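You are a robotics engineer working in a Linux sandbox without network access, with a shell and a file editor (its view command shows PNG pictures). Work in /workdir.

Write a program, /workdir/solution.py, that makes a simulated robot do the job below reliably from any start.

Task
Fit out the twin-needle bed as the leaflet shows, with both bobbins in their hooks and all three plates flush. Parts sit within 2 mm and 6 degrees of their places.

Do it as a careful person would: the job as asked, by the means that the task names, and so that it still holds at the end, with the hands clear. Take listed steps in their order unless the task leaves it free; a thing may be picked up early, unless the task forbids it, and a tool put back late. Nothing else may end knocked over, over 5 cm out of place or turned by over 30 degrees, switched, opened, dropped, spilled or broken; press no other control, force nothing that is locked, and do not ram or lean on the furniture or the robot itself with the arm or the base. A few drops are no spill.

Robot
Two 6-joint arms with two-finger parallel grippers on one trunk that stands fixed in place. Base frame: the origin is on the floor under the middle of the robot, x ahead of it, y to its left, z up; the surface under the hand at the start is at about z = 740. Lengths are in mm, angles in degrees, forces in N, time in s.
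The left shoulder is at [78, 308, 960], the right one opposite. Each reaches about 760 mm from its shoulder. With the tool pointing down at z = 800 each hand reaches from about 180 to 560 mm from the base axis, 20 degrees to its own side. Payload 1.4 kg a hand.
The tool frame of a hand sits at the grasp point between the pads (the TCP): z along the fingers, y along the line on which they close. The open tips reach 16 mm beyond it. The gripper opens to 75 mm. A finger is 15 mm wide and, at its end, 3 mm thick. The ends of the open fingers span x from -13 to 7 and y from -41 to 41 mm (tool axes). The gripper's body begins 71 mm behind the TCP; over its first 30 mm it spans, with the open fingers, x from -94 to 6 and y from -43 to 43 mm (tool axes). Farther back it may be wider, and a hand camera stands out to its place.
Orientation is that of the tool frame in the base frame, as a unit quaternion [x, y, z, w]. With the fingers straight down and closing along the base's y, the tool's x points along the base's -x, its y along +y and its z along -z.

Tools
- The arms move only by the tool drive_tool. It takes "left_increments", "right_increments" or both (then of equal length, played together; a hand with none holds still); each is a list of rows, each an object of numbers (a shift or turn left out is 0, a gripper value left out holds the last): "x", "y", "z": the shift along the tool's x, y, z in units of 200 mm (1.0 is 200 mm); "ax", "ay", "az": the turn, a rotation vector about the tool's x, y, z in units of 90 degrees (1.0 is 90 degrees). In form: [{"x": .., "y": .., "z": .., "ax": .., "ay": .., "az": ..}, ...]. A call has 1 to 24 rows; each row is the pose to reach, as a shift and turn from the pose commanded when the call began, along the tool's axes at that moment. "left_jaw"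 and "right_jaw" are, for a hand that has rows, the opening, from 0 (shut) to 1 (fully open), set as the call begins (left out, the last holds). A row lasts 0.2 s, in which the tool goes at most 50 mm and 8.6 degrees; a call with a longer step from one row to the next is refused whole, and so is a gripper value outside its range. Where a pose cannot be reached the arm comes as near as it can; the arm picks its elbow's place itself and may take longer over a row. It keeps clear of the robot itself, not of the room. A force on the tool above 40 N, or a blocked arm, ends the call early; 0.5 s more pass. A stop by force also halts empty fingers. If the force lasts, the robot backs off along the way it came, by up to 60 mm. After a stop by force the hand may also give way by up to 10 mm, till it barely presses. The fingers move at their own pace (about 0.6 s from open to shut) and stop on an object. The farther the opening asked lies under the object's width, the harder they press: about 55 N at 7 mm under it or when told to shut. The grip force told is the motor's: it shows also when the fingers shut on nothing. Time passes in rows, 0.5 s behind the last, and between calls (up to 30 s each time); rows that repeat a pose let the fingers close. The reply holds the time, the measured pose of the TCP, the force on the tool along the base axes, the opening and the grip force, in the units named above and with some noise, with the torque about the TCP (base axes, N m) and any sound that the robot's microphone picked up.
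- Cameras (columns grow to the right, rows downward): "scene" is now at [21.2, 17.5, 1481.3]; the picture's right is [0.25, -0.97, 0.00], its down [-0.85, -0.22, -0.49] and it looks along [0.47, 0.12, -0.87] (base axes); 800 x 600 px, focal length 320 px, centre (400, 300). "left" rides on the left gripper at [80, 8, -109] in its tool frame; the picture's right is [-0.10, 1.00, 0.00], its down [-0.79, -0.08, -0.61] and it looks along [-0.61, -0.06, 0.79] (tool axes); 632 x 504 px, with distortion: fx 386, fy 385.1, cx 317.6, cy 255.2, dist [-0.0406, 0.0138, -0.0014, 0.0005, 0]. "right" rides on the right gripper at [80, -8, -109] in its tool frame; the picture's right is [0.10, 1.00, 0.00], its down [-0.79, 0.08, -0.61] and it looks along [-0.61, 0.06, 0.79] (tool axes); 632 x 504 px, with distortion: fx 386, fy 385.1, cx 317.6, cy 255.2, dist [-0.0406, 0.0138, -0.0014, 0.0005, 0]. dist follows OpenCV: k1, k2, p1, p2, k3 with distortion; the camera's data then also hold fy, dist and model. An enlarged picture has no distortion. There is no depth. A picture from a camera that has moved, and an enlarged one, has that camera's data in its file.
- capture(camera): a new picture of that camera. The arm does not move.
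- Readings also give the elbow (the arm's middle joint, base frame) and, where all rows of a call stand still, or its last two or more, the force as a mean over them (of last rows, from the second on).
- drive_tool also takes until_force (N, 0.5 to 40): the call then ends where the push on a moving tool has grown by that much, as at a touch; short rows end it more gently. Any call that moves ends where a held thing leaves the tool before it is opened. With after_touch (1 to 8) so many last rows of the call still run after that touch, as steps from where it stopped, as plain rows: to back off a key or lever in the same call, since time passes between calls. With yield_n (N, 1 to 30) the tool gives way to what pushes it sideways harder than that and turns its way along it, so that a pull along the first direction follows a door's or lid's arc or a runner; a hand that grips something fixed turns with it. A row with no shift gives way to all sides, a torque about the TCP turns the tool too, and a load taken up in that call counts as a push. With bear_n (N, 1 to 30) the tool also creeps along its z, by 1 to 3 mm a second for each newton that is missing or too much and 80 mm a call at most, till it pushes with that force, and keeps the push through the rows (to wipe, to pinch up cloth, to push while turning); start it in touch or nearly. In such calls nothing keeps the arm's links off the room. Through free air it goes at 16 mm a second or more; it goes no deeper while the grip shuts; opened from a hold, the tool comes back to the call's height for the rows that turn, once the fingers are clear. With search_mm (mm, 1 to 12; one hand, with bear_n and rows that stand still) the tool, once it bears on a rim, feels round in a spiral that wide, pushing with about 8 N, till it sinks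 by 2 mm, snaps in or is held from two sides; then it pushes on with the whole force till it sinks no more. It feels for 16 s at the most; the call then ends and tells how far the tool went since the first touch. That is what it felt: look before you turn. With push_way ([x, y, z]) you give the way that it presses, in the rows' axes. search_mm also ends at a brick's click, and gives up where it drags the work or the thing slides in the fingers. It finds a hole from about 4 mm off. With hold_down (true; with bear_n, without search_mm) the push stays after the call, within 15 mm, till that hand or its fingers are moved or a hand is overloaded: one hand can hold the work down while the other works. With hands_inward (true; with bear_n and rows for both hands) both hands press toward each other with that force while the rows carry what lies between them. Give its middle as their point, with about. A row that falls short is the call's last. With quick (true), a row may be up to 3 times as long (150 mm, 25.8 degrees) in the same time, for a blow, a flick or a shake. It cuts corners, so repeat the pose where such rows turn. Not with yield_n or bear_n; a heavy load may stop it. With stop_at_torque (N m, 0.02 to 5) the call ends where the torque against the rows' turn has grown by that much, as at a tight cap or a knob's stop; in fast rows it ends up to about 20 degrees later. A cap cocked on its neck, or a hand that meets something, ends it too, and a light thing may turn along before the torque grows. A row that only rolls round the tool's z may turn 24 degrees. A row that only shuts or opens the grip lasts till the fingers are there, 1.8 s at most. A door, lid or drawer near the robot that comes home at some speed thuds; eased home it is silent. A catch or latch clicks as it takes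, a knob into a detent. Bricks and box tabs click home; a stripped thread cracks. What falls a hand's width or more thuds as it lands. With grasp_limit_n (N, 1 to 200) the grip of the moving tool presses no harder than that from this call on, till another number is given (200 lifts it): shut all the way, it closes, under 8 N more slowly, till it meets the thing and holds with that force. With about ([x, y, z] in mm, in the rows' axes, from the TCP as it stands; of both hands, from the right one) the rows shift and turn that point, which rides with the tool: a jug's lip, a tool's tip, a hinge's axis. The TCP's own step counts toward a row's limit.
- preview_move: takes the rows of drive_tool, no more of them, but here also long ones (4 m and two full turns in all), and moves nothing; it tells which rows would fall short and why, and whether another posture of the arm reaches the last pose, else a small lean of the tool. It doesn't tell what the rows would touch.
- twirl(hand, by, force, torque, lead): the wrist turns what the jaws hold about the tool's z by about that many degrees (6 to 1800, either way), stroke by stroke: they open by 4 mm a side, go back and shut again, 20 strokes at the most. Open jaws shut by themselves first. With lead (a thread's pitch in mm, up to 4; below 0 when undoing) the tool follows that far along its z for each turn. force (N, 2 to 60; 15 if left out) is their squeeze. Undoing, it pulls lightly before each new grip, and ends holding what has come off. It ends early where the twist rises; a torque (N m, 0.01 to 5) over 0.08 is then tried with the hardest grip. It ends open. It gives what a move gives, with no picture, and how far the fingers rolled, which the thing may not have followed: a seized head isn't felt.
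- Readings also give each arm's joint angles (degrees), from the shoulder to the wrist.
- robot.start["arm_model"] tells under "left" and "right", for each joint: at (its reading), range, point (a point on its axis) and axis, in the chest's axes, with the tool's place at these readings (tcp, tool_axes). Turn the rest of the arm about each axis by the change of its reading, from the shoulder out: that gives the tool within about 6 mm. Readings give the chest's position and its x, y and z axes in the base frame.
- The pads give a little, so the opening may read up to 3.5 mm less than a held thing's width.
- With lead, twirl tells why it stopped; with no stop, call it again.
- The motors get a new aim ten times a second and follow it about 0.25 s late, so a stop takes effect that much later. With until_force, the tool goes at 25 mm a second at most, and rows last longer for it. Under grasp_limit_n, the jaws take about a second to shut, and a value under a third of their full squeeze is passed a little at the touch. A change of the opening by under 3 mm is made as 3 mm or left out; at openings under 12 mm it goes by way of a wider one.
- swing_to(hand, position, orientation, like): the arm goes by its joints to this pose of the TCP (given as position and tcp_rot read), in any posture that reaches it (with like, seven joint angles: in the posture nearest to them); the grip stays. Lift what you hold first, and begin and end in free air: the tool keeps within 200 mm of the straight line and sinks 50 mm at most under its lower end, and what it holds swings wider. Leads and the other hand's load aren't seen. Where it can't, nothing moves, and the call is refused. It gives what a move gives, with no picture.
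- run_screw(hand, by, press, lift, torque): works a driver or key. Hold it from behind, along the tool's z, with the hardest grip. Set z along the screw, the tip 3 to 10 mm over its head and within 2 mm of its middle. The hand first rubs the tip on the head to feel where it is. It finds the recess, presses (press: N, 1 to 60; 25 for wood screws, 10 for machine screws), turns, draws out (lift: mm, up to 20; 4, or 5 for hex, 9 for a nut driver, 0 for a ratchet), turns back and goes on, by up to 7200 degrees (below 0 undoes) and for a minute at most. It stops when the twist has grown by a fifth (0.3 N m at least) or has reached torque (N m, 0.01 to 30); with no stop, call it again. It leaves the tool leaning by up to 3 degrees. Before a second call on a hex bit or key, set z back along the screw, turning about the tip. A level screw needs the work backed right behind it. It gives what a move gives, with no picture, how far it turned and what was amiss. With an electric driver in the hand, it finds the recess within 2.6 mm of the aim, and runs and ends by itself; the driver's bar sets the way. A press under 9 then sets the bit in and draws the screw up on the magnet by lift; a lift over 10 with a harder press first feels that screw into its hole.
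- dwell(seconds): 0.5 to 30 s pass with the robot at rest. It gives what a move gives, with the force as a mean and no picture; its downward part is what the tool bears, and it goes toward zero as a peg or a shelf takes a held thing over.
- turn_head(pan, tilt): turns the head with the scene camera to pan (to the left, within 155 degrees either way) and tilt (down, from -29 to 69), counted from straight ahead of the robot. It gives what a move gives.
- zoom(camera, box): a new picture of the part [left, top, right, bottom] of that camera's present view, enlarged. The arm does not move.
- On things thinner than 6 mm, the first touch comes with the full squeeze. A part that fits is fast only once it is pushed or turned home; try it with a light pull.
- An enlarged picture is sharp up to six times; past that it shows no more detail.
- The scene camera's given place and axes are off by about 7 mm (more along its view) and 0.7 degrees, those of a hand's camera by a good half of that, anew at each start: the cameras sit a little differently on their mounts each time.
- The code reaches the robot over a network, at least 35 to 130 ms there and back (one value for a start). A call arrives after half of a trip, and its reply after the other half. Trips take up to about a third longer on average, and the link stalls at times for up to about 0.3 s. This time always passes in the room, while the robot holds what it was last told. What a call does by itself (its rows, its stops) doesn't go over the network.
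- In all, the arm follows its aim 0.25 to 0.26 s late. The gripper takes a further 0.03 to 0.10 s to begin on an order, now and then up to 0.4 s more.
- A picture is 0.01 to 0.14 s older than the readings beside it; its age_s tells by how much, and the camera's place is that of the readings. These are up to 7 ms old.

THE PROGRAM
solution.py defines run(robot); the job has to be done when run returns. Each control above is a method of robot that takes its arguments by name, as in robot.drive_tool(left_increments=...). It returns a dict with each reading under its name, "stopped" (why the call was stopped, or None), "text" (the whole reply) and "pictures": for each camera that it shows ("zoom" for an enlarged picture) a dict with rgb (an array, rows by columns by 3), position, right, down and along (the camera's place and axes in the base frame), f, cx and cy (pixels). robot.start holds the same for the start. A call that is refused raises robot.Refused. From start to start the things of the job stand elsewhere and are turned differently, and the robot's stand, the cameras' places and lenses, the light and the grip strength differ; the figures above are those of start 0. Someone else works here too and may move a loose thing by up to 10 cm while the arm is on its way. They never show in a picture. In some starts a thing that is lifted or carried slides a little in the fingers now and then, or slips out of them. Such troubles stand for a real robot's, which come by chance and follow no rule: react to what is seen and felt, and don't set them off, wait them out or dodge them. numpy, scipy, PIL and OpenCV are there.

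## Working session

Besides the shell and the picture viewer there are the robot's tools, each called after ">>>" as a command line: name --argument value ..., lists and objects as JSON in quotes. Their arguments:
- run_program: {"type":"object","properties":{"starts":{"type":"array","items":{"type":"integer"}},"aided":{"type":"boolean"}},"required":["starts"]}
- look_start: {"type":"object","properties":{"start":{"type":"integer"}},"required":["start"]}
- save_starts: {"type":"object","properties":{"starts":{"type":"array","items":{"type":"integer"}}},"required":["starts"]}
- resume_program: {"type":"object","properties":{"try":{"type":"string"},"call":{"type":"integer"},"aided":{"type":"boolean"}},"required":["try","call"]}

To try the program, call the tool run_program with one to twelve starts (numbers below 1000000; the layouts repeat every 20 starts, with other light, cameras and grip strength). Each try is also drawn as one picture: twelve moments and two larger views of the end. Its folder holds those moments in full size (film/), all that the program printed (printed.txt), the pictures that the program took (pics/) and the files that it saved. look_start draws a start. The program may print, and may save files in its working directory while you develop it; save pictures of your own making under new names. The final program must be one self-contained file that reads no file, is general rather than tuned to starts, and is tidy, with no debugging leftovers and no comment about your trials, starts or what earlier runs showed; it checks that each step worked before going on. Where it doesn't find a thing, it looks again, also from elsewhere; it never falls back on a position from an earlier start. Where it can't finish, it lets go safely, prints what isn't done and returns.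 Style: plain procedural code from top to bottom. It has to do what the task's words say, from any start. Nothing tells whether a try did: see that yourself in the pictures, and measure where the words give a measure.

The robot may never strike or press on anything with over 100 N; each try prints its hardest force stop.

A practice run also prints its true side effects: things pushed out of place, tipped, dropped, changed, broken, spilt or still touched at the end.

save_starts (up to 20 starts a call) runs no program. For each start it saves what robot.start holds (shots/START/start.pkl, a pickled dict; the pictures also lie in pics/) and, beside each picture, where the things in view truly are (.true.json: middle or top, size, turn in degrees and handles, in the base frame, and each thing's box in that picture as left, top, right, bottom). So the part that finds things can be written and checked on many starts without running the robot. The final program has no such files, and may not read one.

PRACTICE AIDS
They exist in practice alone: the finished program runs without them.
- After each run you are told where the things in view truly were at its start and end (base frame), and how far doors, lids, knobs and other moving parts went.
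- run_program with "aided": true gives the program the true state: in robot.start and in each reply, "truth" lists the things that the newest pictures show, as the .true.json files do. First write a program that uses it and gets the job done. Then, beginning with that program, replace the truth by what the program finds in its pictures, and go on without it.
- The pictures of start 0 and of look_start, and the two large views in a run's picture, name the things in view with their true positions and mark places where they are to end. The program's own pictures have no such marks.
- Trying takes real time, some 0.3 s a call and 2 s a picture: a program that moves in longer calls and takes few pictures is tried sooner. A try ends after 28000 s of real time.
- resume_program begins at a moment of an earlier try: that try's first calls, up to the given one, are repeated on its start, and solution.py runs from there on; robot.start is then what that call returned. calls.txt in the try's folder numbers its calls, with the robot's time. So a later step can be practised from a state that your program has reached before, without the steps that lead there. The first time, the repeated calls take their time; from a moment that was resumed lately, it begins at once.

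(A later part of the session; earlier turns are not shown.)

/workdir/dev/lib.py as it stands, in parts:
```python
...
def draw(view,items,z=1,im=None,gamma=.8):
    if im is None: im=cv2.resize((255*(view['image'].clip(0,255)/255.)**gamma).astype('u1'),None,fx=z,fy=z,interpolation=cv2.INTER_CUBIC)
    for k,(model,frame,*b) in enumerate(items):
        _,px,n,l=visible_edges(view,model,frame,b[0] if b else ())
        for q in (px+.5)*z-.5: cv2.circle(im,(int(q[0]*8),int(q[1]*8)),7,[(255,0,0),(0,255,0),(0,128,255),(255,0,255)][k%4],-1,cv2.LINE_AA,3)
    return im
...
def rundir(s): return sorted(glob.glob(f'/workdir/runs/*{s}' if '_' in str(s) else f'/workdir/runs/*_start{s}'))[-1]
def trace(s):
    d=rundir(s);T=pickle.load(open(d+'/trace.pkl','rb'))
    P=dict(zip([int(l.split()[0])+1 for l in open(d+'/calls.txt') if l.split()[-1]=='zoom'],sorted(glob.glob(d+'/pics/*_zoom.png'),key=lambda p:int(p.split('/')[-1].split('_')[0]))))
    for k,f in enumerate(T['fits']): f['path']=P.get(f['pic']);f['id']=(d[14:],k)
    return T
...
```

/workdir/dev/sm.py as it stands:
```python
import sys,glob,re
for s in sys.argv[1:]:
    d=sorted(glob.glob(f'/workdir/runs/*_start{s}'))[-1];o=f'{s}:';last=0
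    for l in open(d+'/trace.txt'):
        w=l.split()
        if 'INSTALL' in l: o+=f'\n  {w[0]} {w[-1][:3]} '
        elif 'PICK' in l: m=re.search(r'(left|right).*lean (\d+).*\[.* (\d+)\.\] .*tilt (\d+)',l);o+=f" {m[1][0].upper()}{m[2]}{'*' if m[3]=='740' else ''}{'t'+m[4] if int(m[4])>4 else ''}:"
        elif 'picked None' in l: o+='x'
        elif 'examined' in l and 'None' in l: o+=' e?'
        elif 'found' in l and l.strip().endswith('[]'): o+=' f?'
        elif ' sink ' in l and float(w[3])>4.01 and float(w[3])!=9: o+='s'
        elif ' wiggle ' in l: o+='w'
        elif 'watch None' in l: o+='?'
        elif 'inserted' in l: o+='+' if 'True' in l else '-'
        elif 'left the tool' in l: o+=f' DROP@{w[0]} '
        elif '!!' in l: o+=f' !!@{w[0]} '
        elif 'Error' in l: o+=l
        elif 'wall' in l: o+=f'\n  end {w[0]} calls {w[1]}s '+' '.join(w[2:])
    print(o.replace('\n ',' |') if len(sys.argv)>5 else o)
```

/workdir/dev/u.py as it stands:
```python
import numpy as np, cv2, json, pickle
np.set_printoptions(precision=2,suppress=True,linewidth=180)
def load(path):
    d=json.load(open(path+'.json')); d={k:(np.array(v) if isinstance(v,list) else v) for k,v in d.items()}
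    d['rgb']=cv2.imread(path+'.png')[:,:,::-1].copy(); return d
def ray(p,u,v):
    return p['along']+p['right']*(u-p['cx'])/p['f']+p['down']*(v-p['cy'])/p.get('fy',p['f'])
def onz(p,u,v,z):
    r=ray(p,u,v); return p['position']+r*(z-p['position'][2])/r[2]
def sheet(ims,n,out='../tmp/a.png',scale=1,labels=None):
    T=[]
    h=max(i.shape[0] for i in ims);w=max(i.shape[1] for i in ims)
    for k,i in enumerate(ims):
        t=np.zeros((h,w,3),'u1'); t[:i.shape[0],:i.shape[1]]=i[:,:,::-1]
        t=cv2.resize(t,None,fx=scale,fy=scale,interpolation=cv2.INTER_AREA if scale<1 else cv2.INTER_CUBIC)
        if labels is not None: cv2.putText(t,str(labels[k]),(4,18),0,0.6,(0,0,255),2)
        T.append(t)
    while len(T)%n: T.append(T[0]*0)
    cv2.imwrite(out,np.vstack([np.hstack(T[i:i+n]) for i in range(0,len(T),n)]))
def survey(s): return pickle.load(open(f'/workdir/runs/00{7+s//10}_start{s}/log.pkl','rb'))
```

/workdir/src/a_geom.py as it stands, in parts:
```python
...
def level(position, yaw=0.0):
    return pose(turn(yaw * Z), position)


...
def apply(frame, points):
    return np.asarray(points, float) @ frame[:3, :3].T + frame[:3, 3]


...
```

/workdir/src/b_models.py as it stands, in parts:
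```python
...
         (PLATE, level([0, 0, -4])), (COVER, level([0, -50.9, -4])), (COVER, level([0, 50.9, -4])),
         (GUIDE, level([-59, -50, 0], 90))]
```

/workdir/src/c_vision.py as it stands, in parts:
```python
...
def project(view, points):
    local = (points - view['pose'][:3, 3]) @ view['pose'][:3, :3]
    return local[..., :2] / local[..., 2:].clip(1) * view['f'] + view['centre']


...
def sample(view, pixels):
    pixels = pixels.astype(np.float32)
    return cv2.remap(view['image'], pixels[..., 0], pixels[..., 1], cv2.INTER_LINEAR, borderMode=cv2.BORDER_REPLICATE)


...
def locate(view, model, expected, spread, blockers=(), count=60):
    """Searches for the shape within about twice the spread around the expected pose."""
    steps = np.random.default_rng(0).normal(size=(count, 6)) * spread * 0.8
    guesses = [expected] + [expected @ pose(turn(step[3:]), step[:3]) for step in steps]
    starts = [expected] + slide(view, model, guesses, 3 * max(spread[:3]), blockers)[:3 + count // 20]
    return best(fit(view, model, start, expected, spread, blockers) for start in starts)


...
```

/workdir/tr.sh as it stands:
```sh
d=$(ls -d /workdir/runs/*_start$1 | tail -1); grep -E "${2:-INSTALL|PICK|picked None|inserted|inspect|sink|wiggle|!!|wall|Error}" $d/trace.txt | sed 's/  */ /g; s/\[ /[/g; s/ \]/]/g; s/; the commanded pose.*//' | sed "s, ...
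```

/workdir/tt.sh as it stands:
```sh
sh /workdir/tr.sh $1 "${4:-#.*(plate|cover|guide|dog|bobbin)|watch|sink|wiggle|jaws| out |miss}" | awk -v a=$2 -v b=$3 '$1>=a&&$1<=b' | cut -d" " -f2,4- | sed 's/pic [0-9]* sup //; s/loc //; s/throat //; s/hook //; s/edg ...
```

```bash
cd /workdir && python dev/sm.py 21 25 | cut -c1-300; sh tr.sh 25 "." | grep -v "travel\|survey" | tail -42 | head -24 | cut -c1-200
```

```text
21:
  23 bob  R14*: L22: DROP@74 - L22:s+
  117 bob  R30: DROP@141 - f? L62*t39:x f? e? f? f? f? f? e? f? f? f? f? e? f? f? f? f? L62*t42:x f? L30:x f? L30:x f? L30:s+
  432 dog  R14*: L26: DROP@477 - L26:sss+
  564 pla  L22: DROP@594 - L22:sw+
  646 cov  L30: DROP@672 - L30t9: DROP@695 - L30t9:sw+
  752 cov  L18: DROP@779 - L22t7:sw+
  827 gui  R26: DROP@854 - L18:sw+
  end 907 calls 1547s wall 1417 cpu 415
25:
  23 bob  L38: DROP@47 - L18:s+
  92 bob  R38: DROP@117 - f? e? f? R38:s+
  180 dog  L34: DROP@206 - L146*t179: L22:s+
  278 pla  L18: DROP@300 - f? L18:sw+
  353 cov  f? f? f? f? f? f? f? f? f? f? f? f? f? f? f? f? f? f? f? f? f? f? f? f? f? f? f? f? f? f? f? f? f? f? f? f? f? f? f? f? f? f? f? f? f? f? f? f? f? f? f? f?
  end 538 calls 762s wall 743 cpu 172
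 523 744 #389 fit hook cover pic 524 sup 0.25 [-3.44 0.54 4.13 -0.39 0.07 -6.33]
 523 744 #390 fit hook cover pic 524 sup 0.20 [-1.84 -0.34 0.07 0.12 0.66 -6.08]
 523 744 #391 fit hook cover pic 524 sup 0.21 [-0.87 0.41 -3.15 0.37 -0.23 -0.34]
 523 744 #392 fit hook cover pic 524 sup 0.20 [1.28 -0.05 -0.84 0.14 -1.38 -0.51]
 523 744 #393 fit hook cover pic 524 sup 0.17 [2.89 -3.37 0.28 -0.01 -0.37 5.64]
 523 744 #394 fit hook cover pic 524 sup 0.11 [1.43 -0.6 -0.85 2.49 -0.41 5.27]
 523 744 #395 fit hook cover pic 524 sup 0.13 [-1.62 -1.06 0.17 -0.26 -1.04 5.39]
 523 744 #396 fit hook cover pic 524 sup 0.10 [-7.29 -1.76 14.09 1.51 0.25 5.01]
 523 744 #397 fit hook cover pic 524 sup 0.06 [-5.16 1.32 -2.76 -0.56 0.06 0.56]
 523 744 #398 fit hook cover pic 524 sup 0.07 [10.12 -0.77 -11.7 -1.42 -0.39 -12.27]
 523 744 #399 fit hook cover pic 524 sup 0.10 [-6.22 -3.59 11.51 0.54 0.25 2.39]
 523 744 found hook cover []
 532 747 found hook cover []
 532 747 found hook cover []
 534 754 #400 fit hook cover pic 535 sup 0.07 [-1.05 0.31 -0.35 0.01 0.04 -0.03]
 534 754 #401 fit hook cover pic 535 sup 0.06 [6.87 -0.57 -4.34 -0.78 0.37 0.17]
 534 754 #402 fit hook cover pic 535 sup 0.07 [-1.02 -0.13 7.28 3.13 -0.74 -1.]
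 534 754 #403 fit hook cover pic 535 sup 0.06 [3.73 -0.33 -2.1 0.65 0.15 -0.55]
 534 754 #404 fit hook cover pic 535 sup 0.18 [3.19 0.89 -2.3 1.03 0.34 -4.96]
 534 754 #405 fit hook cover pic 535 sup 0.08 [1.61 3.03 -0.38 -0.42 0.06 1.92]
 534 754 #406 fit hook cover pic 535 sup 0.16 [1.5 -0.13 -3.8 0.49 -2.69 0.15]
 534 754 #407 fit hook cover pic 535 sup 0.18 [1.26 -0.5 -1.38 0.14 -2.72 -0.25]
 534 754 #408 fit hook cover pic 535 sup 0.05 [-2.86 -0.35 -1.07 -0.28 0.05 4.03]
 534 754 #409 fit hook cover pic 535 sup 0.11 [-1.02 -10.09 -0.09 0.04 -0.11 0.97]
```

```bash
cd /workdir/dev && cat >> lib.py <<'E'
np.set_printoptions(precision=2,suppress=True,linewidth=200)
def getjob(s,k):
    S=pickle.load(open(rundir(s)+'/trace.pkl','rb'))['surveys'][k]
    return dict(view=dict(S['view'],image=cv2.imread(rundir(s)+'/survey%d.jpg'%k)[:,:,::-1].astype('f4')),bed=S['bed'],fitted=STEPS[:S['fitted']],empty=[],missed=[])
E
sh ../tr.sh 25 "survey|found|INSTALL|TEST|examined" | head -44 | cut -c1-150 | cut -d' ' -f2,4-; sh ../tt.sh 21 117 150 "survey|found|TEST|examined"; sh ../tt.sh 21 150 432 "PICK|tum|examined" | cut -c1-120
```

```text
14 survey 0
23 INSTALL bobbin
32 survey 1
32 found bobbin [([503.0, -130.0, 752.0], 0, 0), ([558.0, -101.0, 749.0], 0, 0)]
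35 examined left ([497.0, -135.0, 764.0], -45, 0)
47 !! TEST left the tool [426.99 -21.56 805.36]
56 survey 2
56 found bobbin [([438.0, -50.0, 739.0], 158, 1)]
59 examined left ([438.0, -56.0, 749.0], -90, 176)
61 examined left ([437.0, -53.0, 741.0], -45, 0)
92 INSTALL bobbin
101 survey 3
101 found bobbin [([558.0, -101.0, 749.0], 12, 0)]
103 examined right ([552.0, -98.0, 756.0], 27, 0)
117 !! TEST left the tool [501.36 -85.96 804.25]
126 survey 4
126 found bobbin []
129 examined left ([483.0, -119.0, 730.0], -57, 133)
133 examined right None
142 survey 5
142 found bobbin []
142 found bobbin [([557.0, -101.0, 750.0], 0, 0)]
144 examined right ([553.0, -99.0, 756.0], 15, 0)
146 examined right ([551.0, -97.0, 756.0], 30, 0)
180 INSTALL feed dog
189 survey 6
189 found feed dog [([453.0, -159.0, 751.0], 121, 0)]
192 examined left ([446.0, -164.0, 763.0], -60, 0)
206 !! TEST left the tool [509.56 104.97 838.71]
215 survey 7
215 found feed dog [([472.0, 107.0, 806.0], -172, 179)]
218 examined left ([470.0, 106.0, 809.0], -172, 179)
221 examined left ([470.0, 107.0, 810.0], -172, 179)
244 survey 8
244 found feed dog [([364.0, 23.0, 739.0], 124, 5)]
246 examined left ([363.0, 16.0, 742.0], 123, 0)
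248 examined left ([362.0, 14.0, 743.0], -58, 0)
278 INSTALL throat plate
287 survey 9
287 found throat plate [([368.0, 336.0, 754.0], 83, 0)]
289 examined left ([369.0, 341.0, 755.0], 83, 0)
300 !! TEST left the tool [369.74 295.58 796.45]
309 survey 10
309 found throat plate []
126 survey 3
126 found bobbin [([577.0, -165.0, 748.0], 6, 0)]
128 examined right ([573.0, -165.0, 756.0], 6, 0)
141 !! TEST left the tool [561.42 16.16 846.4]
150 survey 4
150 found bobbin []
154 #38 tum bobbin 0.61 [18.26 30. 55.79 163.97 -17.87 -59.92]
154 examined left ([585.0, 49.0, 856.0], -16, 140)
157 examined left ([595.0, 69.0, 873.0], -34, 39)
157 PICK bobbin left cost 119 lean 62 w 26 [595. 69. 873.] -34 [370. 20. 740.] -45 tilt 39 24
172 #46 tum bobbin 0.51 [18.77 19.53 39.57 -95.07 -3.94 -15.46]
172 examined left ([614.0, 90.0, 840.0], -7, 95)
178 examined right None
202 #53 tum bobbin 0.51 [27.41 29.18 33.93 8.96 -110.54 117.55]
202 examined left ([622.0, 100.0, 834.0], 171, 85)
208 examined right None
233 #60 tum bobbin 0.45 [27.58 18.67 34.19 -47.65 -110.93 -109.04]
233 examined left ([623.0, 89.0, 834.0], 166, 94)
239 examined right None
264 #67 tum bobbin 0.55 [-11.09 -2. 45.53 5.43 42.34 14.62]
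264 examined left ([584.0, 69.0, 846.0], 20, 43)
267 examined left ([599.0, 78.0, 877.0], -38, 42)
267 PICK bobbin left cost 171 lean 62 w 26 [599. 78. 877.] -38 [370. 20. 740.] -45 tilt 42 24
281 #75 tum bobbin 0.63 [3.59 25.55 -17.92 -20.97 -33.58 14.36]
281 examined left ([564.0, 119.0, 781.0], -25, 1)
284 examined left ([563.0, 119.0, 781.0], 5, 0)
284 PICK bobbin left cost 22 lean 30 w 26 [563. 119. 781.] 5 [564. 15. 781.] -30 tilt 0 0
337 #87 tum bobbin 0.97 [-3.05 -0.55 -16. -2.84 0.95 155.72]
337 examined left ([561.0, 120.0, 784.0], 156, 2)
340 examined left ([563.0, 119.0, 782.0], -24, 1)
340 PICK bobbin left cost 20 lean 30 w 26 [563. 119. 782.] -24 [564. 15. 781.] -30 tilt 1 0
393 #99 tum bobbin 0.93 [-0.16 -1.77 -18.71 0.02 -0.16 -152.18]
393 examined left ([563.0, 119.0, 781.0], -152, 0)
396 examined left ([563.0, 119.0, 781.0], -62, 0)
396 PICK bobbin left cost 25 lean 30 w 26 [563. 119. 781.] -62 [564. 15. 781.] -30 tilt 0 0
```

```bash
cd /workdir/dev && python - <<'E'
from lib import *
ims=[]
for s,k,p in ((21,4,[560,16,790]),(25,4,[500,-100,750]),(25,10,[400,310,750]),(25,11,[500,320,750])):
    job=getjob(s,k);v=job['view'];c=project(v,np.array(p,float)).astype(int)
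    ims.append(cv2.resize(draw(v,[])[c[1]-150:c[1]+150,c[0]-130:c[0]+130],None,fx=1.7,fy=1.7,interpolation=cv2.INTER_CUBIC))
sheet(ims,4)
for x,y in((459,327),(558,315)):
    g=level([x,y,757],83);s,g=locate(v,COVER,g,[6,6,3,1,1,2]);print(s,g[:3,3],[np.median(sample(v,project(v,apply(g,np.outer(np.linspace(-6,6,5),X)+h*Z))[None])[0],0) for h in(11,16)])
E
```

```text
0.23155622979370483 [455.29 322.76 757.75] [array([29.9, 30.7, 32.7], dtype=float32), array([29.52, 30.03, 32.03], dtype=float32)]
0.30331578274825627 [558.29 312.46 754.71] [array([34.69, 35.19, 36.88], dtype=float32), array([35.99, 36.  , 36.36], dtype=float32)]
```

View /workdir/tmp/a.png

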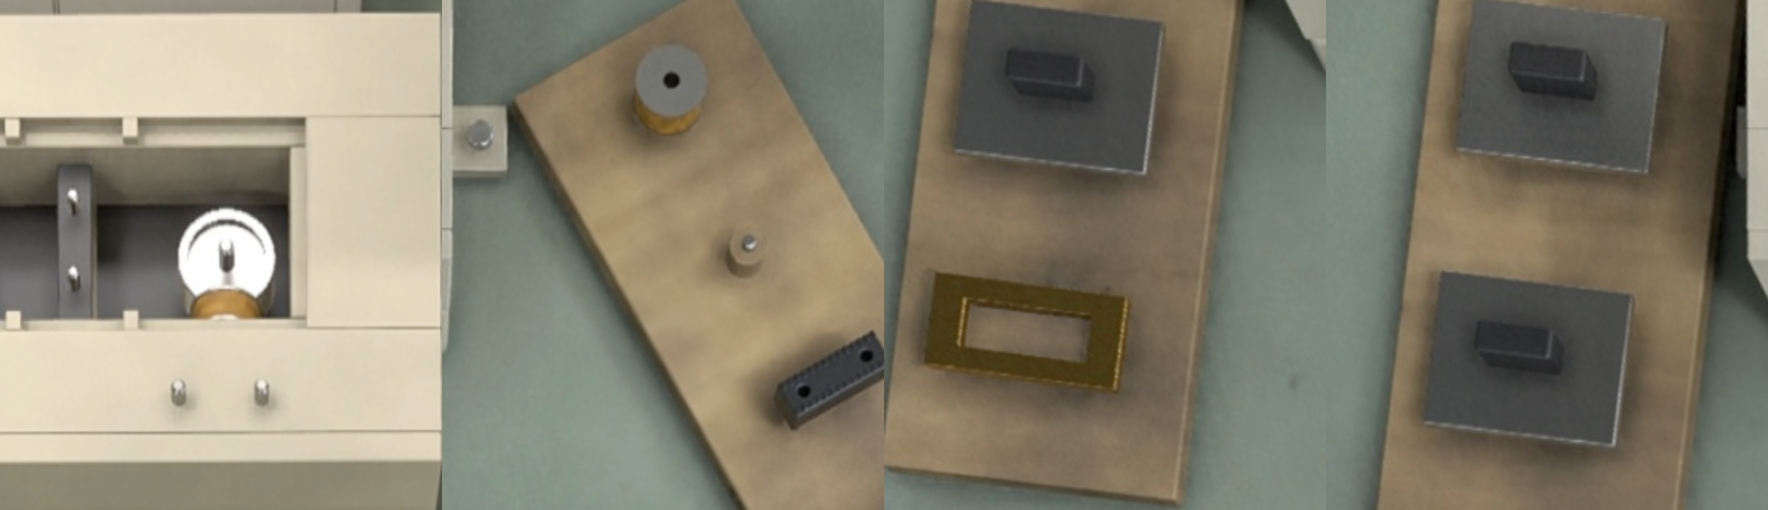

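```bash
cd /workdir && for f in $(grep -l "STOPPED.*left the tool" runs/*/trace.txt); do echo $f; grep -E "INSTALL|travel|left the tool" $f | grep -B1 -A1 "STOPPED" | grep -v STOPPED | sed 's/  */ /g' | cut -c1-110; done; sh tt.sh 21 284 322 "#|jaws|miss" | tail -8;  sh tt.sh 21 500 564 "watch|sink|wiggle"
```

```text
runs/011_start18/trace.txt
 99 139 travel left [535.35 100.76 855.22] off [ 0.88 2.01 -0.77 0.32 0.34 0.56] w 24.2
 103 143 travel left [535.16 100.74 820.1 ] off [ 2.04 1.88 11.74 0.01 -0.01 0.38] w 0.0
runs/011_start4/trace.txt
 31 39 travel right [ 547.99 -138.3 797.13] off [ 0.5 -0.4 -3. -0.01 0.11 0. ] w 24.3
 33 45 travel right [357.56 17.06 777.36] off [-2.87 0.44 -1.43 0.04 0.42 0.18] w 0.0
runs/013_start0/trace.txt
 32 32 travel left [ 379.43 -107.86 790.35] off [-2.03 2.44 -6.2 0.76 0.57 0.1 ] w 13.0
 34 35 travel left [542.28 112.1 852.81] off [-153.02 -205.44 4.04 0.06 0.13 -90.12] w 0.2
runs/013_start18/trace.txt
 32 32 travel left [361.35 -48.37 793.52] off [-0.4 0.43 -2.1 0.03 0.16 -0.05] w 13.2
 34 35 travel left [535.77 151.67 851.99] off [-148.83 -171.33 0.42 -0.2 -0.18 -96.13] w 0.0
--
 317 397 travel left [289.36 -33.82 785.18] off [-0.06 0.08 -0.6 0. 0. -0.03] w 52.2
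 319 400 travel left [476.89 102.6 852.34] off [-91.35 -65.57 -1.46 0.51 0.4 -10.69] w 1.2
runs/014_start20/trace.txt
1306 1705 travel left [358.87 23.5 774.95] off [-3.32 3.19 -3. 1.08 1.03 0.1 ] w 11.6
1308 1708 travel left [527.98 60.1 841.4 ] off [-159.76 -23.25 -34.05 0.91 0.01 -0.16] w 0.0
runs/015_start20/trace.txt
 239 341 travel left [390.34 335.67 794.23] off [-0.77 -0.05 0.1 0.08 0.08 -0.02] w 11.2
 242 348 travel left [522.13 59.94 841.03] off [-145.85 179.58 -42. -0.03 0.56 -0.23] w 0.0
runs/017_start21/trace.txt
 694 1204 travel left [399.03 218.34 779.32] off [-1.42 0.33 0.11 0.03 0.07 0.04] w 11.3
 696 1207 travel left [553.08 15.83 842.28] off [-153.33 178.79 -32.75 8.43 1.19 -5.2 ] w 0.0
286 #79 bobbin 0.86 [0.95 -0.05 -0.35 0.03 0.36 -0.]
286 miss 16.3 [6.17 -4.93 -17.93 -0.2 0.04 -0.15]
296 #80 bobbin 0.49 [0.94 -0.16 -1.65 -0.4 -0.33 0.01]
296 miss 11.2 [4.94 -3.88 -12.32 -0.63 -0.63 -0.11]
305 #81 bobbin 0.00 [0. 0. 0. 0. 0. 0.]
305 miss 10.9 [4.69 -4.01 -11.99 -0.65 -0.59 -0.23]
314 #82 bobbin 0.00 [0. 0. 0. 0. 0. 0.]
314 miss 10.8 [4.65 -3.99 -11.89 -0.81 -0.9 -0.27]
512 watch [-2.19 1.02 32.7 0.22 0.94 0.26]
522 watch [0.35 -0.48 9.08 -0.27 0.7 0.16]
523 sink 10.1 -> [-0.65 0.09 -2.87 0.12 0.3 0.04]
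525 watch [-0.21 -0.14 6.34 -0.18 1.05 0.16]
526 sink -7 -> [1.23 -0.97 6.85 -0.39 -0.65 0.]
528 watch [0.01 -0.94 13.42 -0.46 0.49 0.03]
536 watch [1.02 -0.14 10.26 -0.52 0.39 0.25]
537 sink 11.3 -> [-0.55 -0.17 -3.05 0.17 0.21 0.05]
539 watch [0.9 -0.06 7.82 -0.24 0.36 0.3]
540 sink -7 -> [0.6 -1.28 5.34 -0.24 -0.49 -0.06]
542 watch [2.34 -0.44 11.06 -0.58 -0.07 0.33]
552 watch [0.29 0.64 6.87 -0.17 0.56 0.37]
557 watch [0.81 -0.28 9.73 -0.47 0.25 0.22]
558 sink 10.7 -> [-1.69 0.61 -9.16 0.38 0.58 0.02]
560 watch [-0.09 0.02 1.39 -0.3 0.92 0.17]
```

```bash
cd /workdir && wc -l src/*.py && cat build.sh && cat src/a_geom.py src/b_models.py
```

```text
  136 src/a_geom.py
  114 src/b_models.py
  181 src/c_vision.py
  226 src/d_arm.py
  570 src/e_task.py
 1227 total
cd /workdir; cat src/[a-y]_*.py > solution.py; [ "$1" = final ] || cat dev/tail.py >> solution.py; [ -n "$2" ] && echo "$2" >> solution.py; python -c "import solution"; rm -rf __pycache__
"""Fits out the twin-needle bed: two bobbins, feed dog, throat plate, two covers, edge guide.

The head camera finds the bed and the parts.  The arms' readings are too coarse for the fits, so
each grasp and each seating is steered by the hand's own camera, in whose pictures edge models of
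the fingers, the part and the bed are fitted.  Lengths are in mm and angles in degrees; a pose is
a 4 x 4 matrix.
"""
import cv2
import numpy as np
from scipy.ndimage import gaussian_filter1d
from scipy.spatial.transform import Rotation

X, Y, Z = np.eye(3)
TABLE, BED_TOP = 740.0, 800.0
GRAIN = 1.5


# ---------------------------------------------------------------- poses

def turn(rotvec):
    return cv2.Rodrigues(np.radians(np.asarray(rotvec, float)))[0]


def turn_of(matrix):
    return Rotation.from_matrix(matrix[:3, :3]).as_rotvec(degrees=True)


def pose(rotation, position):
    result = np.eye(4)
    result[:3, :3], result[:3, 3] = rotation, position
    return result


def level(position, yaw=0.0):
    return pose(turn(yaw * Z), position)


def inverse(frame):
    return pose(frame[:3, :3].T, -frame[:3, :3].T @ frame[:3, 3])


def apply(frame, points):
    return np.asarray(points, float) @ frame[:3, :3].T + frame[:3, 3]


def shifted(frame, by):
    return pose(frame[:3, :3], frame[:3, 3] + by)


def yaw_of(frame):
    return np.degrees(np.arctan2(frame[1, 0], frame[0, 0]))


def tilt_of(frame):
    return np.degrees(np.arccos(np.clip(frame[2, 2], -1, 1)))


def wrap(angle, period=360.0):
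    return (angle + period / 2) % period - period / 2


def length(vectors):
    return np.linalg.norm(vectors, axis=-1)


def unit(vectors):
    return vectors / (length(vectors)[..., None] + 1e-12)


# ---------------------------------------------------------------- shapes
# An edge is a table of samples: point, normal of face one, normal of face two, rounding, look.
# The look tells how face one compares with what lies beyond the edge; a fine edge is a lighter one
# that shows only from near.  A solid is a table of planes (normal, offset) that bound a convex body.

ANY, LIGHTER, DARKER, SEAM, FINE = 0, 1, -1, 2, 3


def straight(start, end, one, two, look=ANY, rounding=0.0, count=None):
    start, end = np.array(start, float), np.array(end, float)
    count = count or max(2, int(1.6 * length(end - start) ** 0.7))
    points = start + np.outer((np.arange(count) + 1) / (count + 1), end - start)
    return np.hstack([points - rounding * (one + two), np.tile([*one, *two, rounding, look], (count, 1))])


def circle(centre, radius, one=Z, look=ANY, hole=False, rounding=0.0, count=24):
    angles = np.arange(count) * 2 * np.pi / count
    out = np.stack([np.cos(angles), np.sin(angles), 0 * angles], 1)
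    two = -out if hole else out
    return np.hstack([centre + radius * out - rounding * (one + two), np.tile(one, (count, 1)), two,
                      np.tile([rounding, look], (count, 1))])


def box_edges(low, high, rounding, look=ANY, underside=True, count=None):
    corners, edges = np.array([low, high], float), []
    for along, first, second in ((0, 2, 1), (1, 2, 0), (2, 0, 1)):
        for i in (0, 1) if underside or along == 2 else (1,):
            for j in (0, 1):
                ends = corners.copy()
                ends[:, first], ends[:, second] = corners[i, first], corners[j, second]
                one, two = (2 * i - 1) * np.eye(3)[first], (2 * j - 1) * np.eye(3)[second]
                edges.append(straight(*ends, one, two, look, rounding, count))
    return np.vstack(edges)


def box(corner, opposite):
    low, high = np.minimum(corner, opposite), np.maximum(corner, opposite)
    return np.vstack([np.column_stack([np.eye(3), high]), np.column_stack([-np.eye(3), -low])])


def cylinder(x, y, radius, bottom, top):
    out = circle(0, 1, count=20)[:, :3]
    return np.vstack([np.column_stack([out, 0.99 * radius + out @ [x, y, 0]]), [*Z, top], [*-Z, -bottom]])


def screened(points, eye, solids, margin):
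    """Which points have one of the solids, grown by the margin, between them and the eye."""
    result = np.zeros(len(points), bool)
    for planes in solids:
        slope = (eye - points) @ planes[:, :3].T + 1e-9
        cross = (planes[:, 3] + margin - points @ planes[:, :3].T) / slope
        result |= np.where(slope < 0, cross, 0).max(1).clip(0) < np.where(slope > 0, cross, 1).min(1)
    return result


def clearance(points, solids):
    """How far each point lies outside the nearest solid."""
    return np.min([(points @ planes[:, :3].T - planes[:, 3]).max(1) for planes in solids], 0)


def outline(edges, eye):
    """Where the rounded edges appear from the eye, and which of them face it."""
    one, two = edges[:, 3:6], edges[:, 6:9]
    sight = unit(eye - edges[:, :3])
    a, b = (one * sight).sum(1, keepdims=True), (two * sight).sum(1, keepdims=True)
    bulge = unit(np.where((a > 0) & (b > 0), one + two, abs(b) * one + abs(a) * two))
    return edges[:, :3] + edges[:, 9:10] * bulge, np.maximum(a, b)[:, 0] > 0.03


def block(low, high, rounding):
    """The solid core of a box with rounded edges."""
    return box(np.add(low, rounding / 2), np.subtract(high, rounding / 2))


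def shape(edges, solids):
    return {'edges': np.vstack(edges), 'solids': solids}


def bed_shape():
    """Origin in the middle of the opening, level with the top; x away from the robot."""
    edges = [straight([-80, -125, 0], [-80, 125, 0], Z, -X, LIGHTER), straight([70, -125, 0], [70, 125, 0], Z, X),
             straight([-70, -125, 0], [-70, 125, 0], Z, X, SEAM)]
    solids = [box([-29, -5.7, -30], [29, 5.7, -11])]
    for s in (1, -1):
        edges += [straight([-80, s * 125, 0], [70, s * 125, 0], Z, s * Y),
                  straight([-35, s * 79.4, 0], [35, s * 79.4, 0], Z, -s * Y, LIGHTER),
                  straight([-29, s * 74.2, -4.1], [29, s * 74.2, -4.1], Z, -s * Y, LIGHTER),
                  straight([-29, s * 5.7, -11], [29, s * 5.7, -11], Z, s * Y, count=14),
                  circle([0, s * 52, -15.8], 16.7, count=20)]
        solids += [box([s * 35.6, -125, -56], [s * 80, 125, 0]), box([-36, s * 79.4, -56], [36, s * 125, 0]),
                   box([s * 29.1, -80, -56], [s * 40, 80, -4.1]), box([-36, s * 74.2, -56], [36, s * 90, -4.1]),
                   cylinder(0, s * 52, 16.7, -30, -19)]
        for t in (1, -1):
            for near, far in ((0, 17), (23, 77)):
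                edges += [straight([s * 35.6, t * near, 0], [s * 35.6, t * far, 0], Z, -s * X, LIGHTER),
                          straight([s * 29.1, t * near, -4.1], [s * 29.1, t * far, -4.1], Z, -s * X, LIGHTER)]
            edges += [straight([s * 35.4, t * 80, 0], [s * 35.4, t * 125, 0], Z, X, SEAM),
                      straight([s * 29, t * 17.4, 0], [s * 35, t * 17.4, 0], Z, -t * Y, LIGHTER),
                      straight([s * 29, t * 22.4, 0], [s * 35, t * 22.4, 0], Z, t * Y, LIGHTER),
                      straight([s * 29, t * 17.4, 0], [s * 29, t * 22.4, 0], Z, -s * X, LIGHTER)]
            solids += [box([s * 29, t * 17.4, -5], [s * 40, t * 22.4, 0])]
    return shape(edges, solids)


def bobbin_shape():
    """Like every part, it has its origin in its underside and x along its length."""
    edges = []
    for height, face in ((11, Z), (0, -Z)):
        edges += [circle(height * Z, 12.87, face, count=56), circle(height * Z - face, 12.87, -face, count=24),
                  circle(height * Z, 3.1, face, hole=True, count=16)]
    return shape(edges, [cylinder(0, 0, 12.3, 0, 11), cylinder(0, 0, 12.87, 10, 11), cylinder(0, 0, 12.87, 0, 1)])


def dog_shape():
    body = [-20, -7.05, 0], [20, 7.05, 9.25], 0.3
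    holes = [circle([s * 13, 0, height], 2.42, face, LIGHTER, hole=True, rounding=0.26, count=20)
             for s in (1, -1) for height, face in ((9.25, Z), (0, -Z))]
    teeth = [straight([x + s * 0.55, t * 3.5, 10.2], [x + s * 0.55, t * 6.7, 10.2], Z, s * X, FINE, 0.3, count=1)
             for x in 2.89 * np.arange(-6.5, 7) for s in (1, -1) for t in (1, -1)]
    return shape([box_edges(*body, count=14)] + holes + teeth, [block(*body)])


def plate_shape():
    edges, solids = [box_edges([-34.6, -16.8, 0], [34.6, 16.8, 4], 0.3)], []
    for s in (1, -1):
        for height, face in ((4, Z), (0, -Z)):
            edges += [straight([-23.4, s * 8.8, height], [23.4, s * 8.8, height], face, -s * Y),
                      straight([s * 23.4, -8.8, height], [s * 23.4, 8.8, height], face, -s * X)]
        solids += [box([-34.4, s * 8.9, 0.1], [34.4, s * 16.7, 3.9]), box([s * 23.5, -16.7, 0.1], [s * 34.4, 16.7, 3.9])]
    return shape(edges, solids)


def cover_shape():
    sheet, handle = ([-34.6, -27.75, 0], [34.6, 27.75, 4], 0.6), ([-13, -6.1, 3.5], [13, 6.1, 16.2], 1.5)
    rim = box_edges(*sheet)
    rim[rim[:, 5] == 1, 10] = LIGHTER
    return shape([rim, box_edges(*handle, count=8)], [block(*sheet), block(*handle)])


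def guide_shape():
    body, fence = ([-26, -11, 0], [22.3, 11, 9], 0.5), ([22.3, -18, 0], [26.7, 18, 18], 0.5)
    holes = [circle([s * 14, 0, height], 3.1, face, hole=True, count=16) for s in (1, -1) for height, face in ((9, Z), (0, -Z))]
    return shape([box_edges(*body), box_edges(*fence)] + holes, [block(*body), block(*fence)])


def finger_shape(width):
    """The fingers' outline as the hand's camera sees it, and the gripper's solids, in tool axes."""
    lines = [([7, 3.1, 14], [7, 7, -8], Y, 16), ([7, 8.75, -14], [7, 17.1, -34], Y, 16),
             ([7, 1.1, 16], [7, 2.3, 16], Z, 3), ([-10.3, 0, 10], [-25.9, 0, -12], -Y, 10),
             ([-30.6, 0, -20], [-41.4, 0, -35], -Y, 10)]
    edges, solids = [], [box([-94, -70, -200], [8, 70, -56])]
    for s in (1, -1):
        for start, end, outward, count in lines:
            start, end = (np.array([start, end]) + width / 2 * Y) * [1, s, 1]
            two = unit(np.cross(end - start, [0.6, 0, -0.8]))
            one = unit(np.cross(two, end - start))
            edges.append(straight(start, end, one, two * np.sign(two @ (outward * [1, s, 1])), DARKER, count=count))
        for taper, thickness in ((0.18, 5.6), (0.42, 2.9)):
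            solids.append(np.array([[1, 0, 0, 7], [0, 0, 1, 16], [-0.82, 0, 0.58, 14.2], [0, -s, 0, -width / 2],
                                    [0, s, taper, width / 2 + thickness]]))
    return shape(edges, solids)


# A grip is the width and the pose of the fingertips' middle in the part, closing along y.  The
# period is the turn after which a part looks the same, the depth how far it enters its seat, the
# slack how far it may be turned as it enters, and the release how far the jaws may open there.
BED = bed_shape()
BOBBIN = dict(bobbin_shape(), name='bobbin', period=15, radius=13, depth=8.3, slack=[2, 2, 10], release=5,
              grips=[(26, level(7 * Z))], spare_grips=[])
DOG = dict(dog_shape(), name='feed dog', period=180, radius=21, depth=7.3, slack=[1.5, 1.5, 0.7], release=18,
           grips=[(14, level(4.7 * Z))], spare_grips=[(40, level(4.7 * Z, 90)), (10, pose(turn(90 * X), 5 * Z))])
PLATE = dict(plate_shape(), name='throat plate', period=180, radius=39, depth=4, slack=[1.1, 0.9, 0.35], release=14,
             grips=[(34, level([-12, 0, 3.5]))], spare_grips=[])
COVER = dict(cover_shape(), name='hook cover', period=180, radius=45, depth=4, slack=[0.9, 0.9, 0.35], release=20,
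             grips=[(12, level([-4, 0, 9]))], spare_grips=[(26, level(9 * Z, 90))])
GUIDE = dict(guide_shape(), name='edge guide', period=360, radius=32, depth=7, slack=[1.5, 1.5, 0.8], release=16,
             grips=[(width, level(5 * Z, yaw)) for width, yaw in ((22, 0), (22, 180), (53, 90), (53, -90))], spare_grips=[])

STEPS = [(BOBBIN, level([0, 52, -19.2])), (BOBBIN, level([0, -52, -19.2])), (DOG, level([0, 0, -10.6])),
         (PLATE, level([0, 0, -4])), (COVER, level([0, -50.9, -4])), (COVER, level([0, 50.9, -4])),
         (GUIDE, level([-59, -50, 0], 90))]
```

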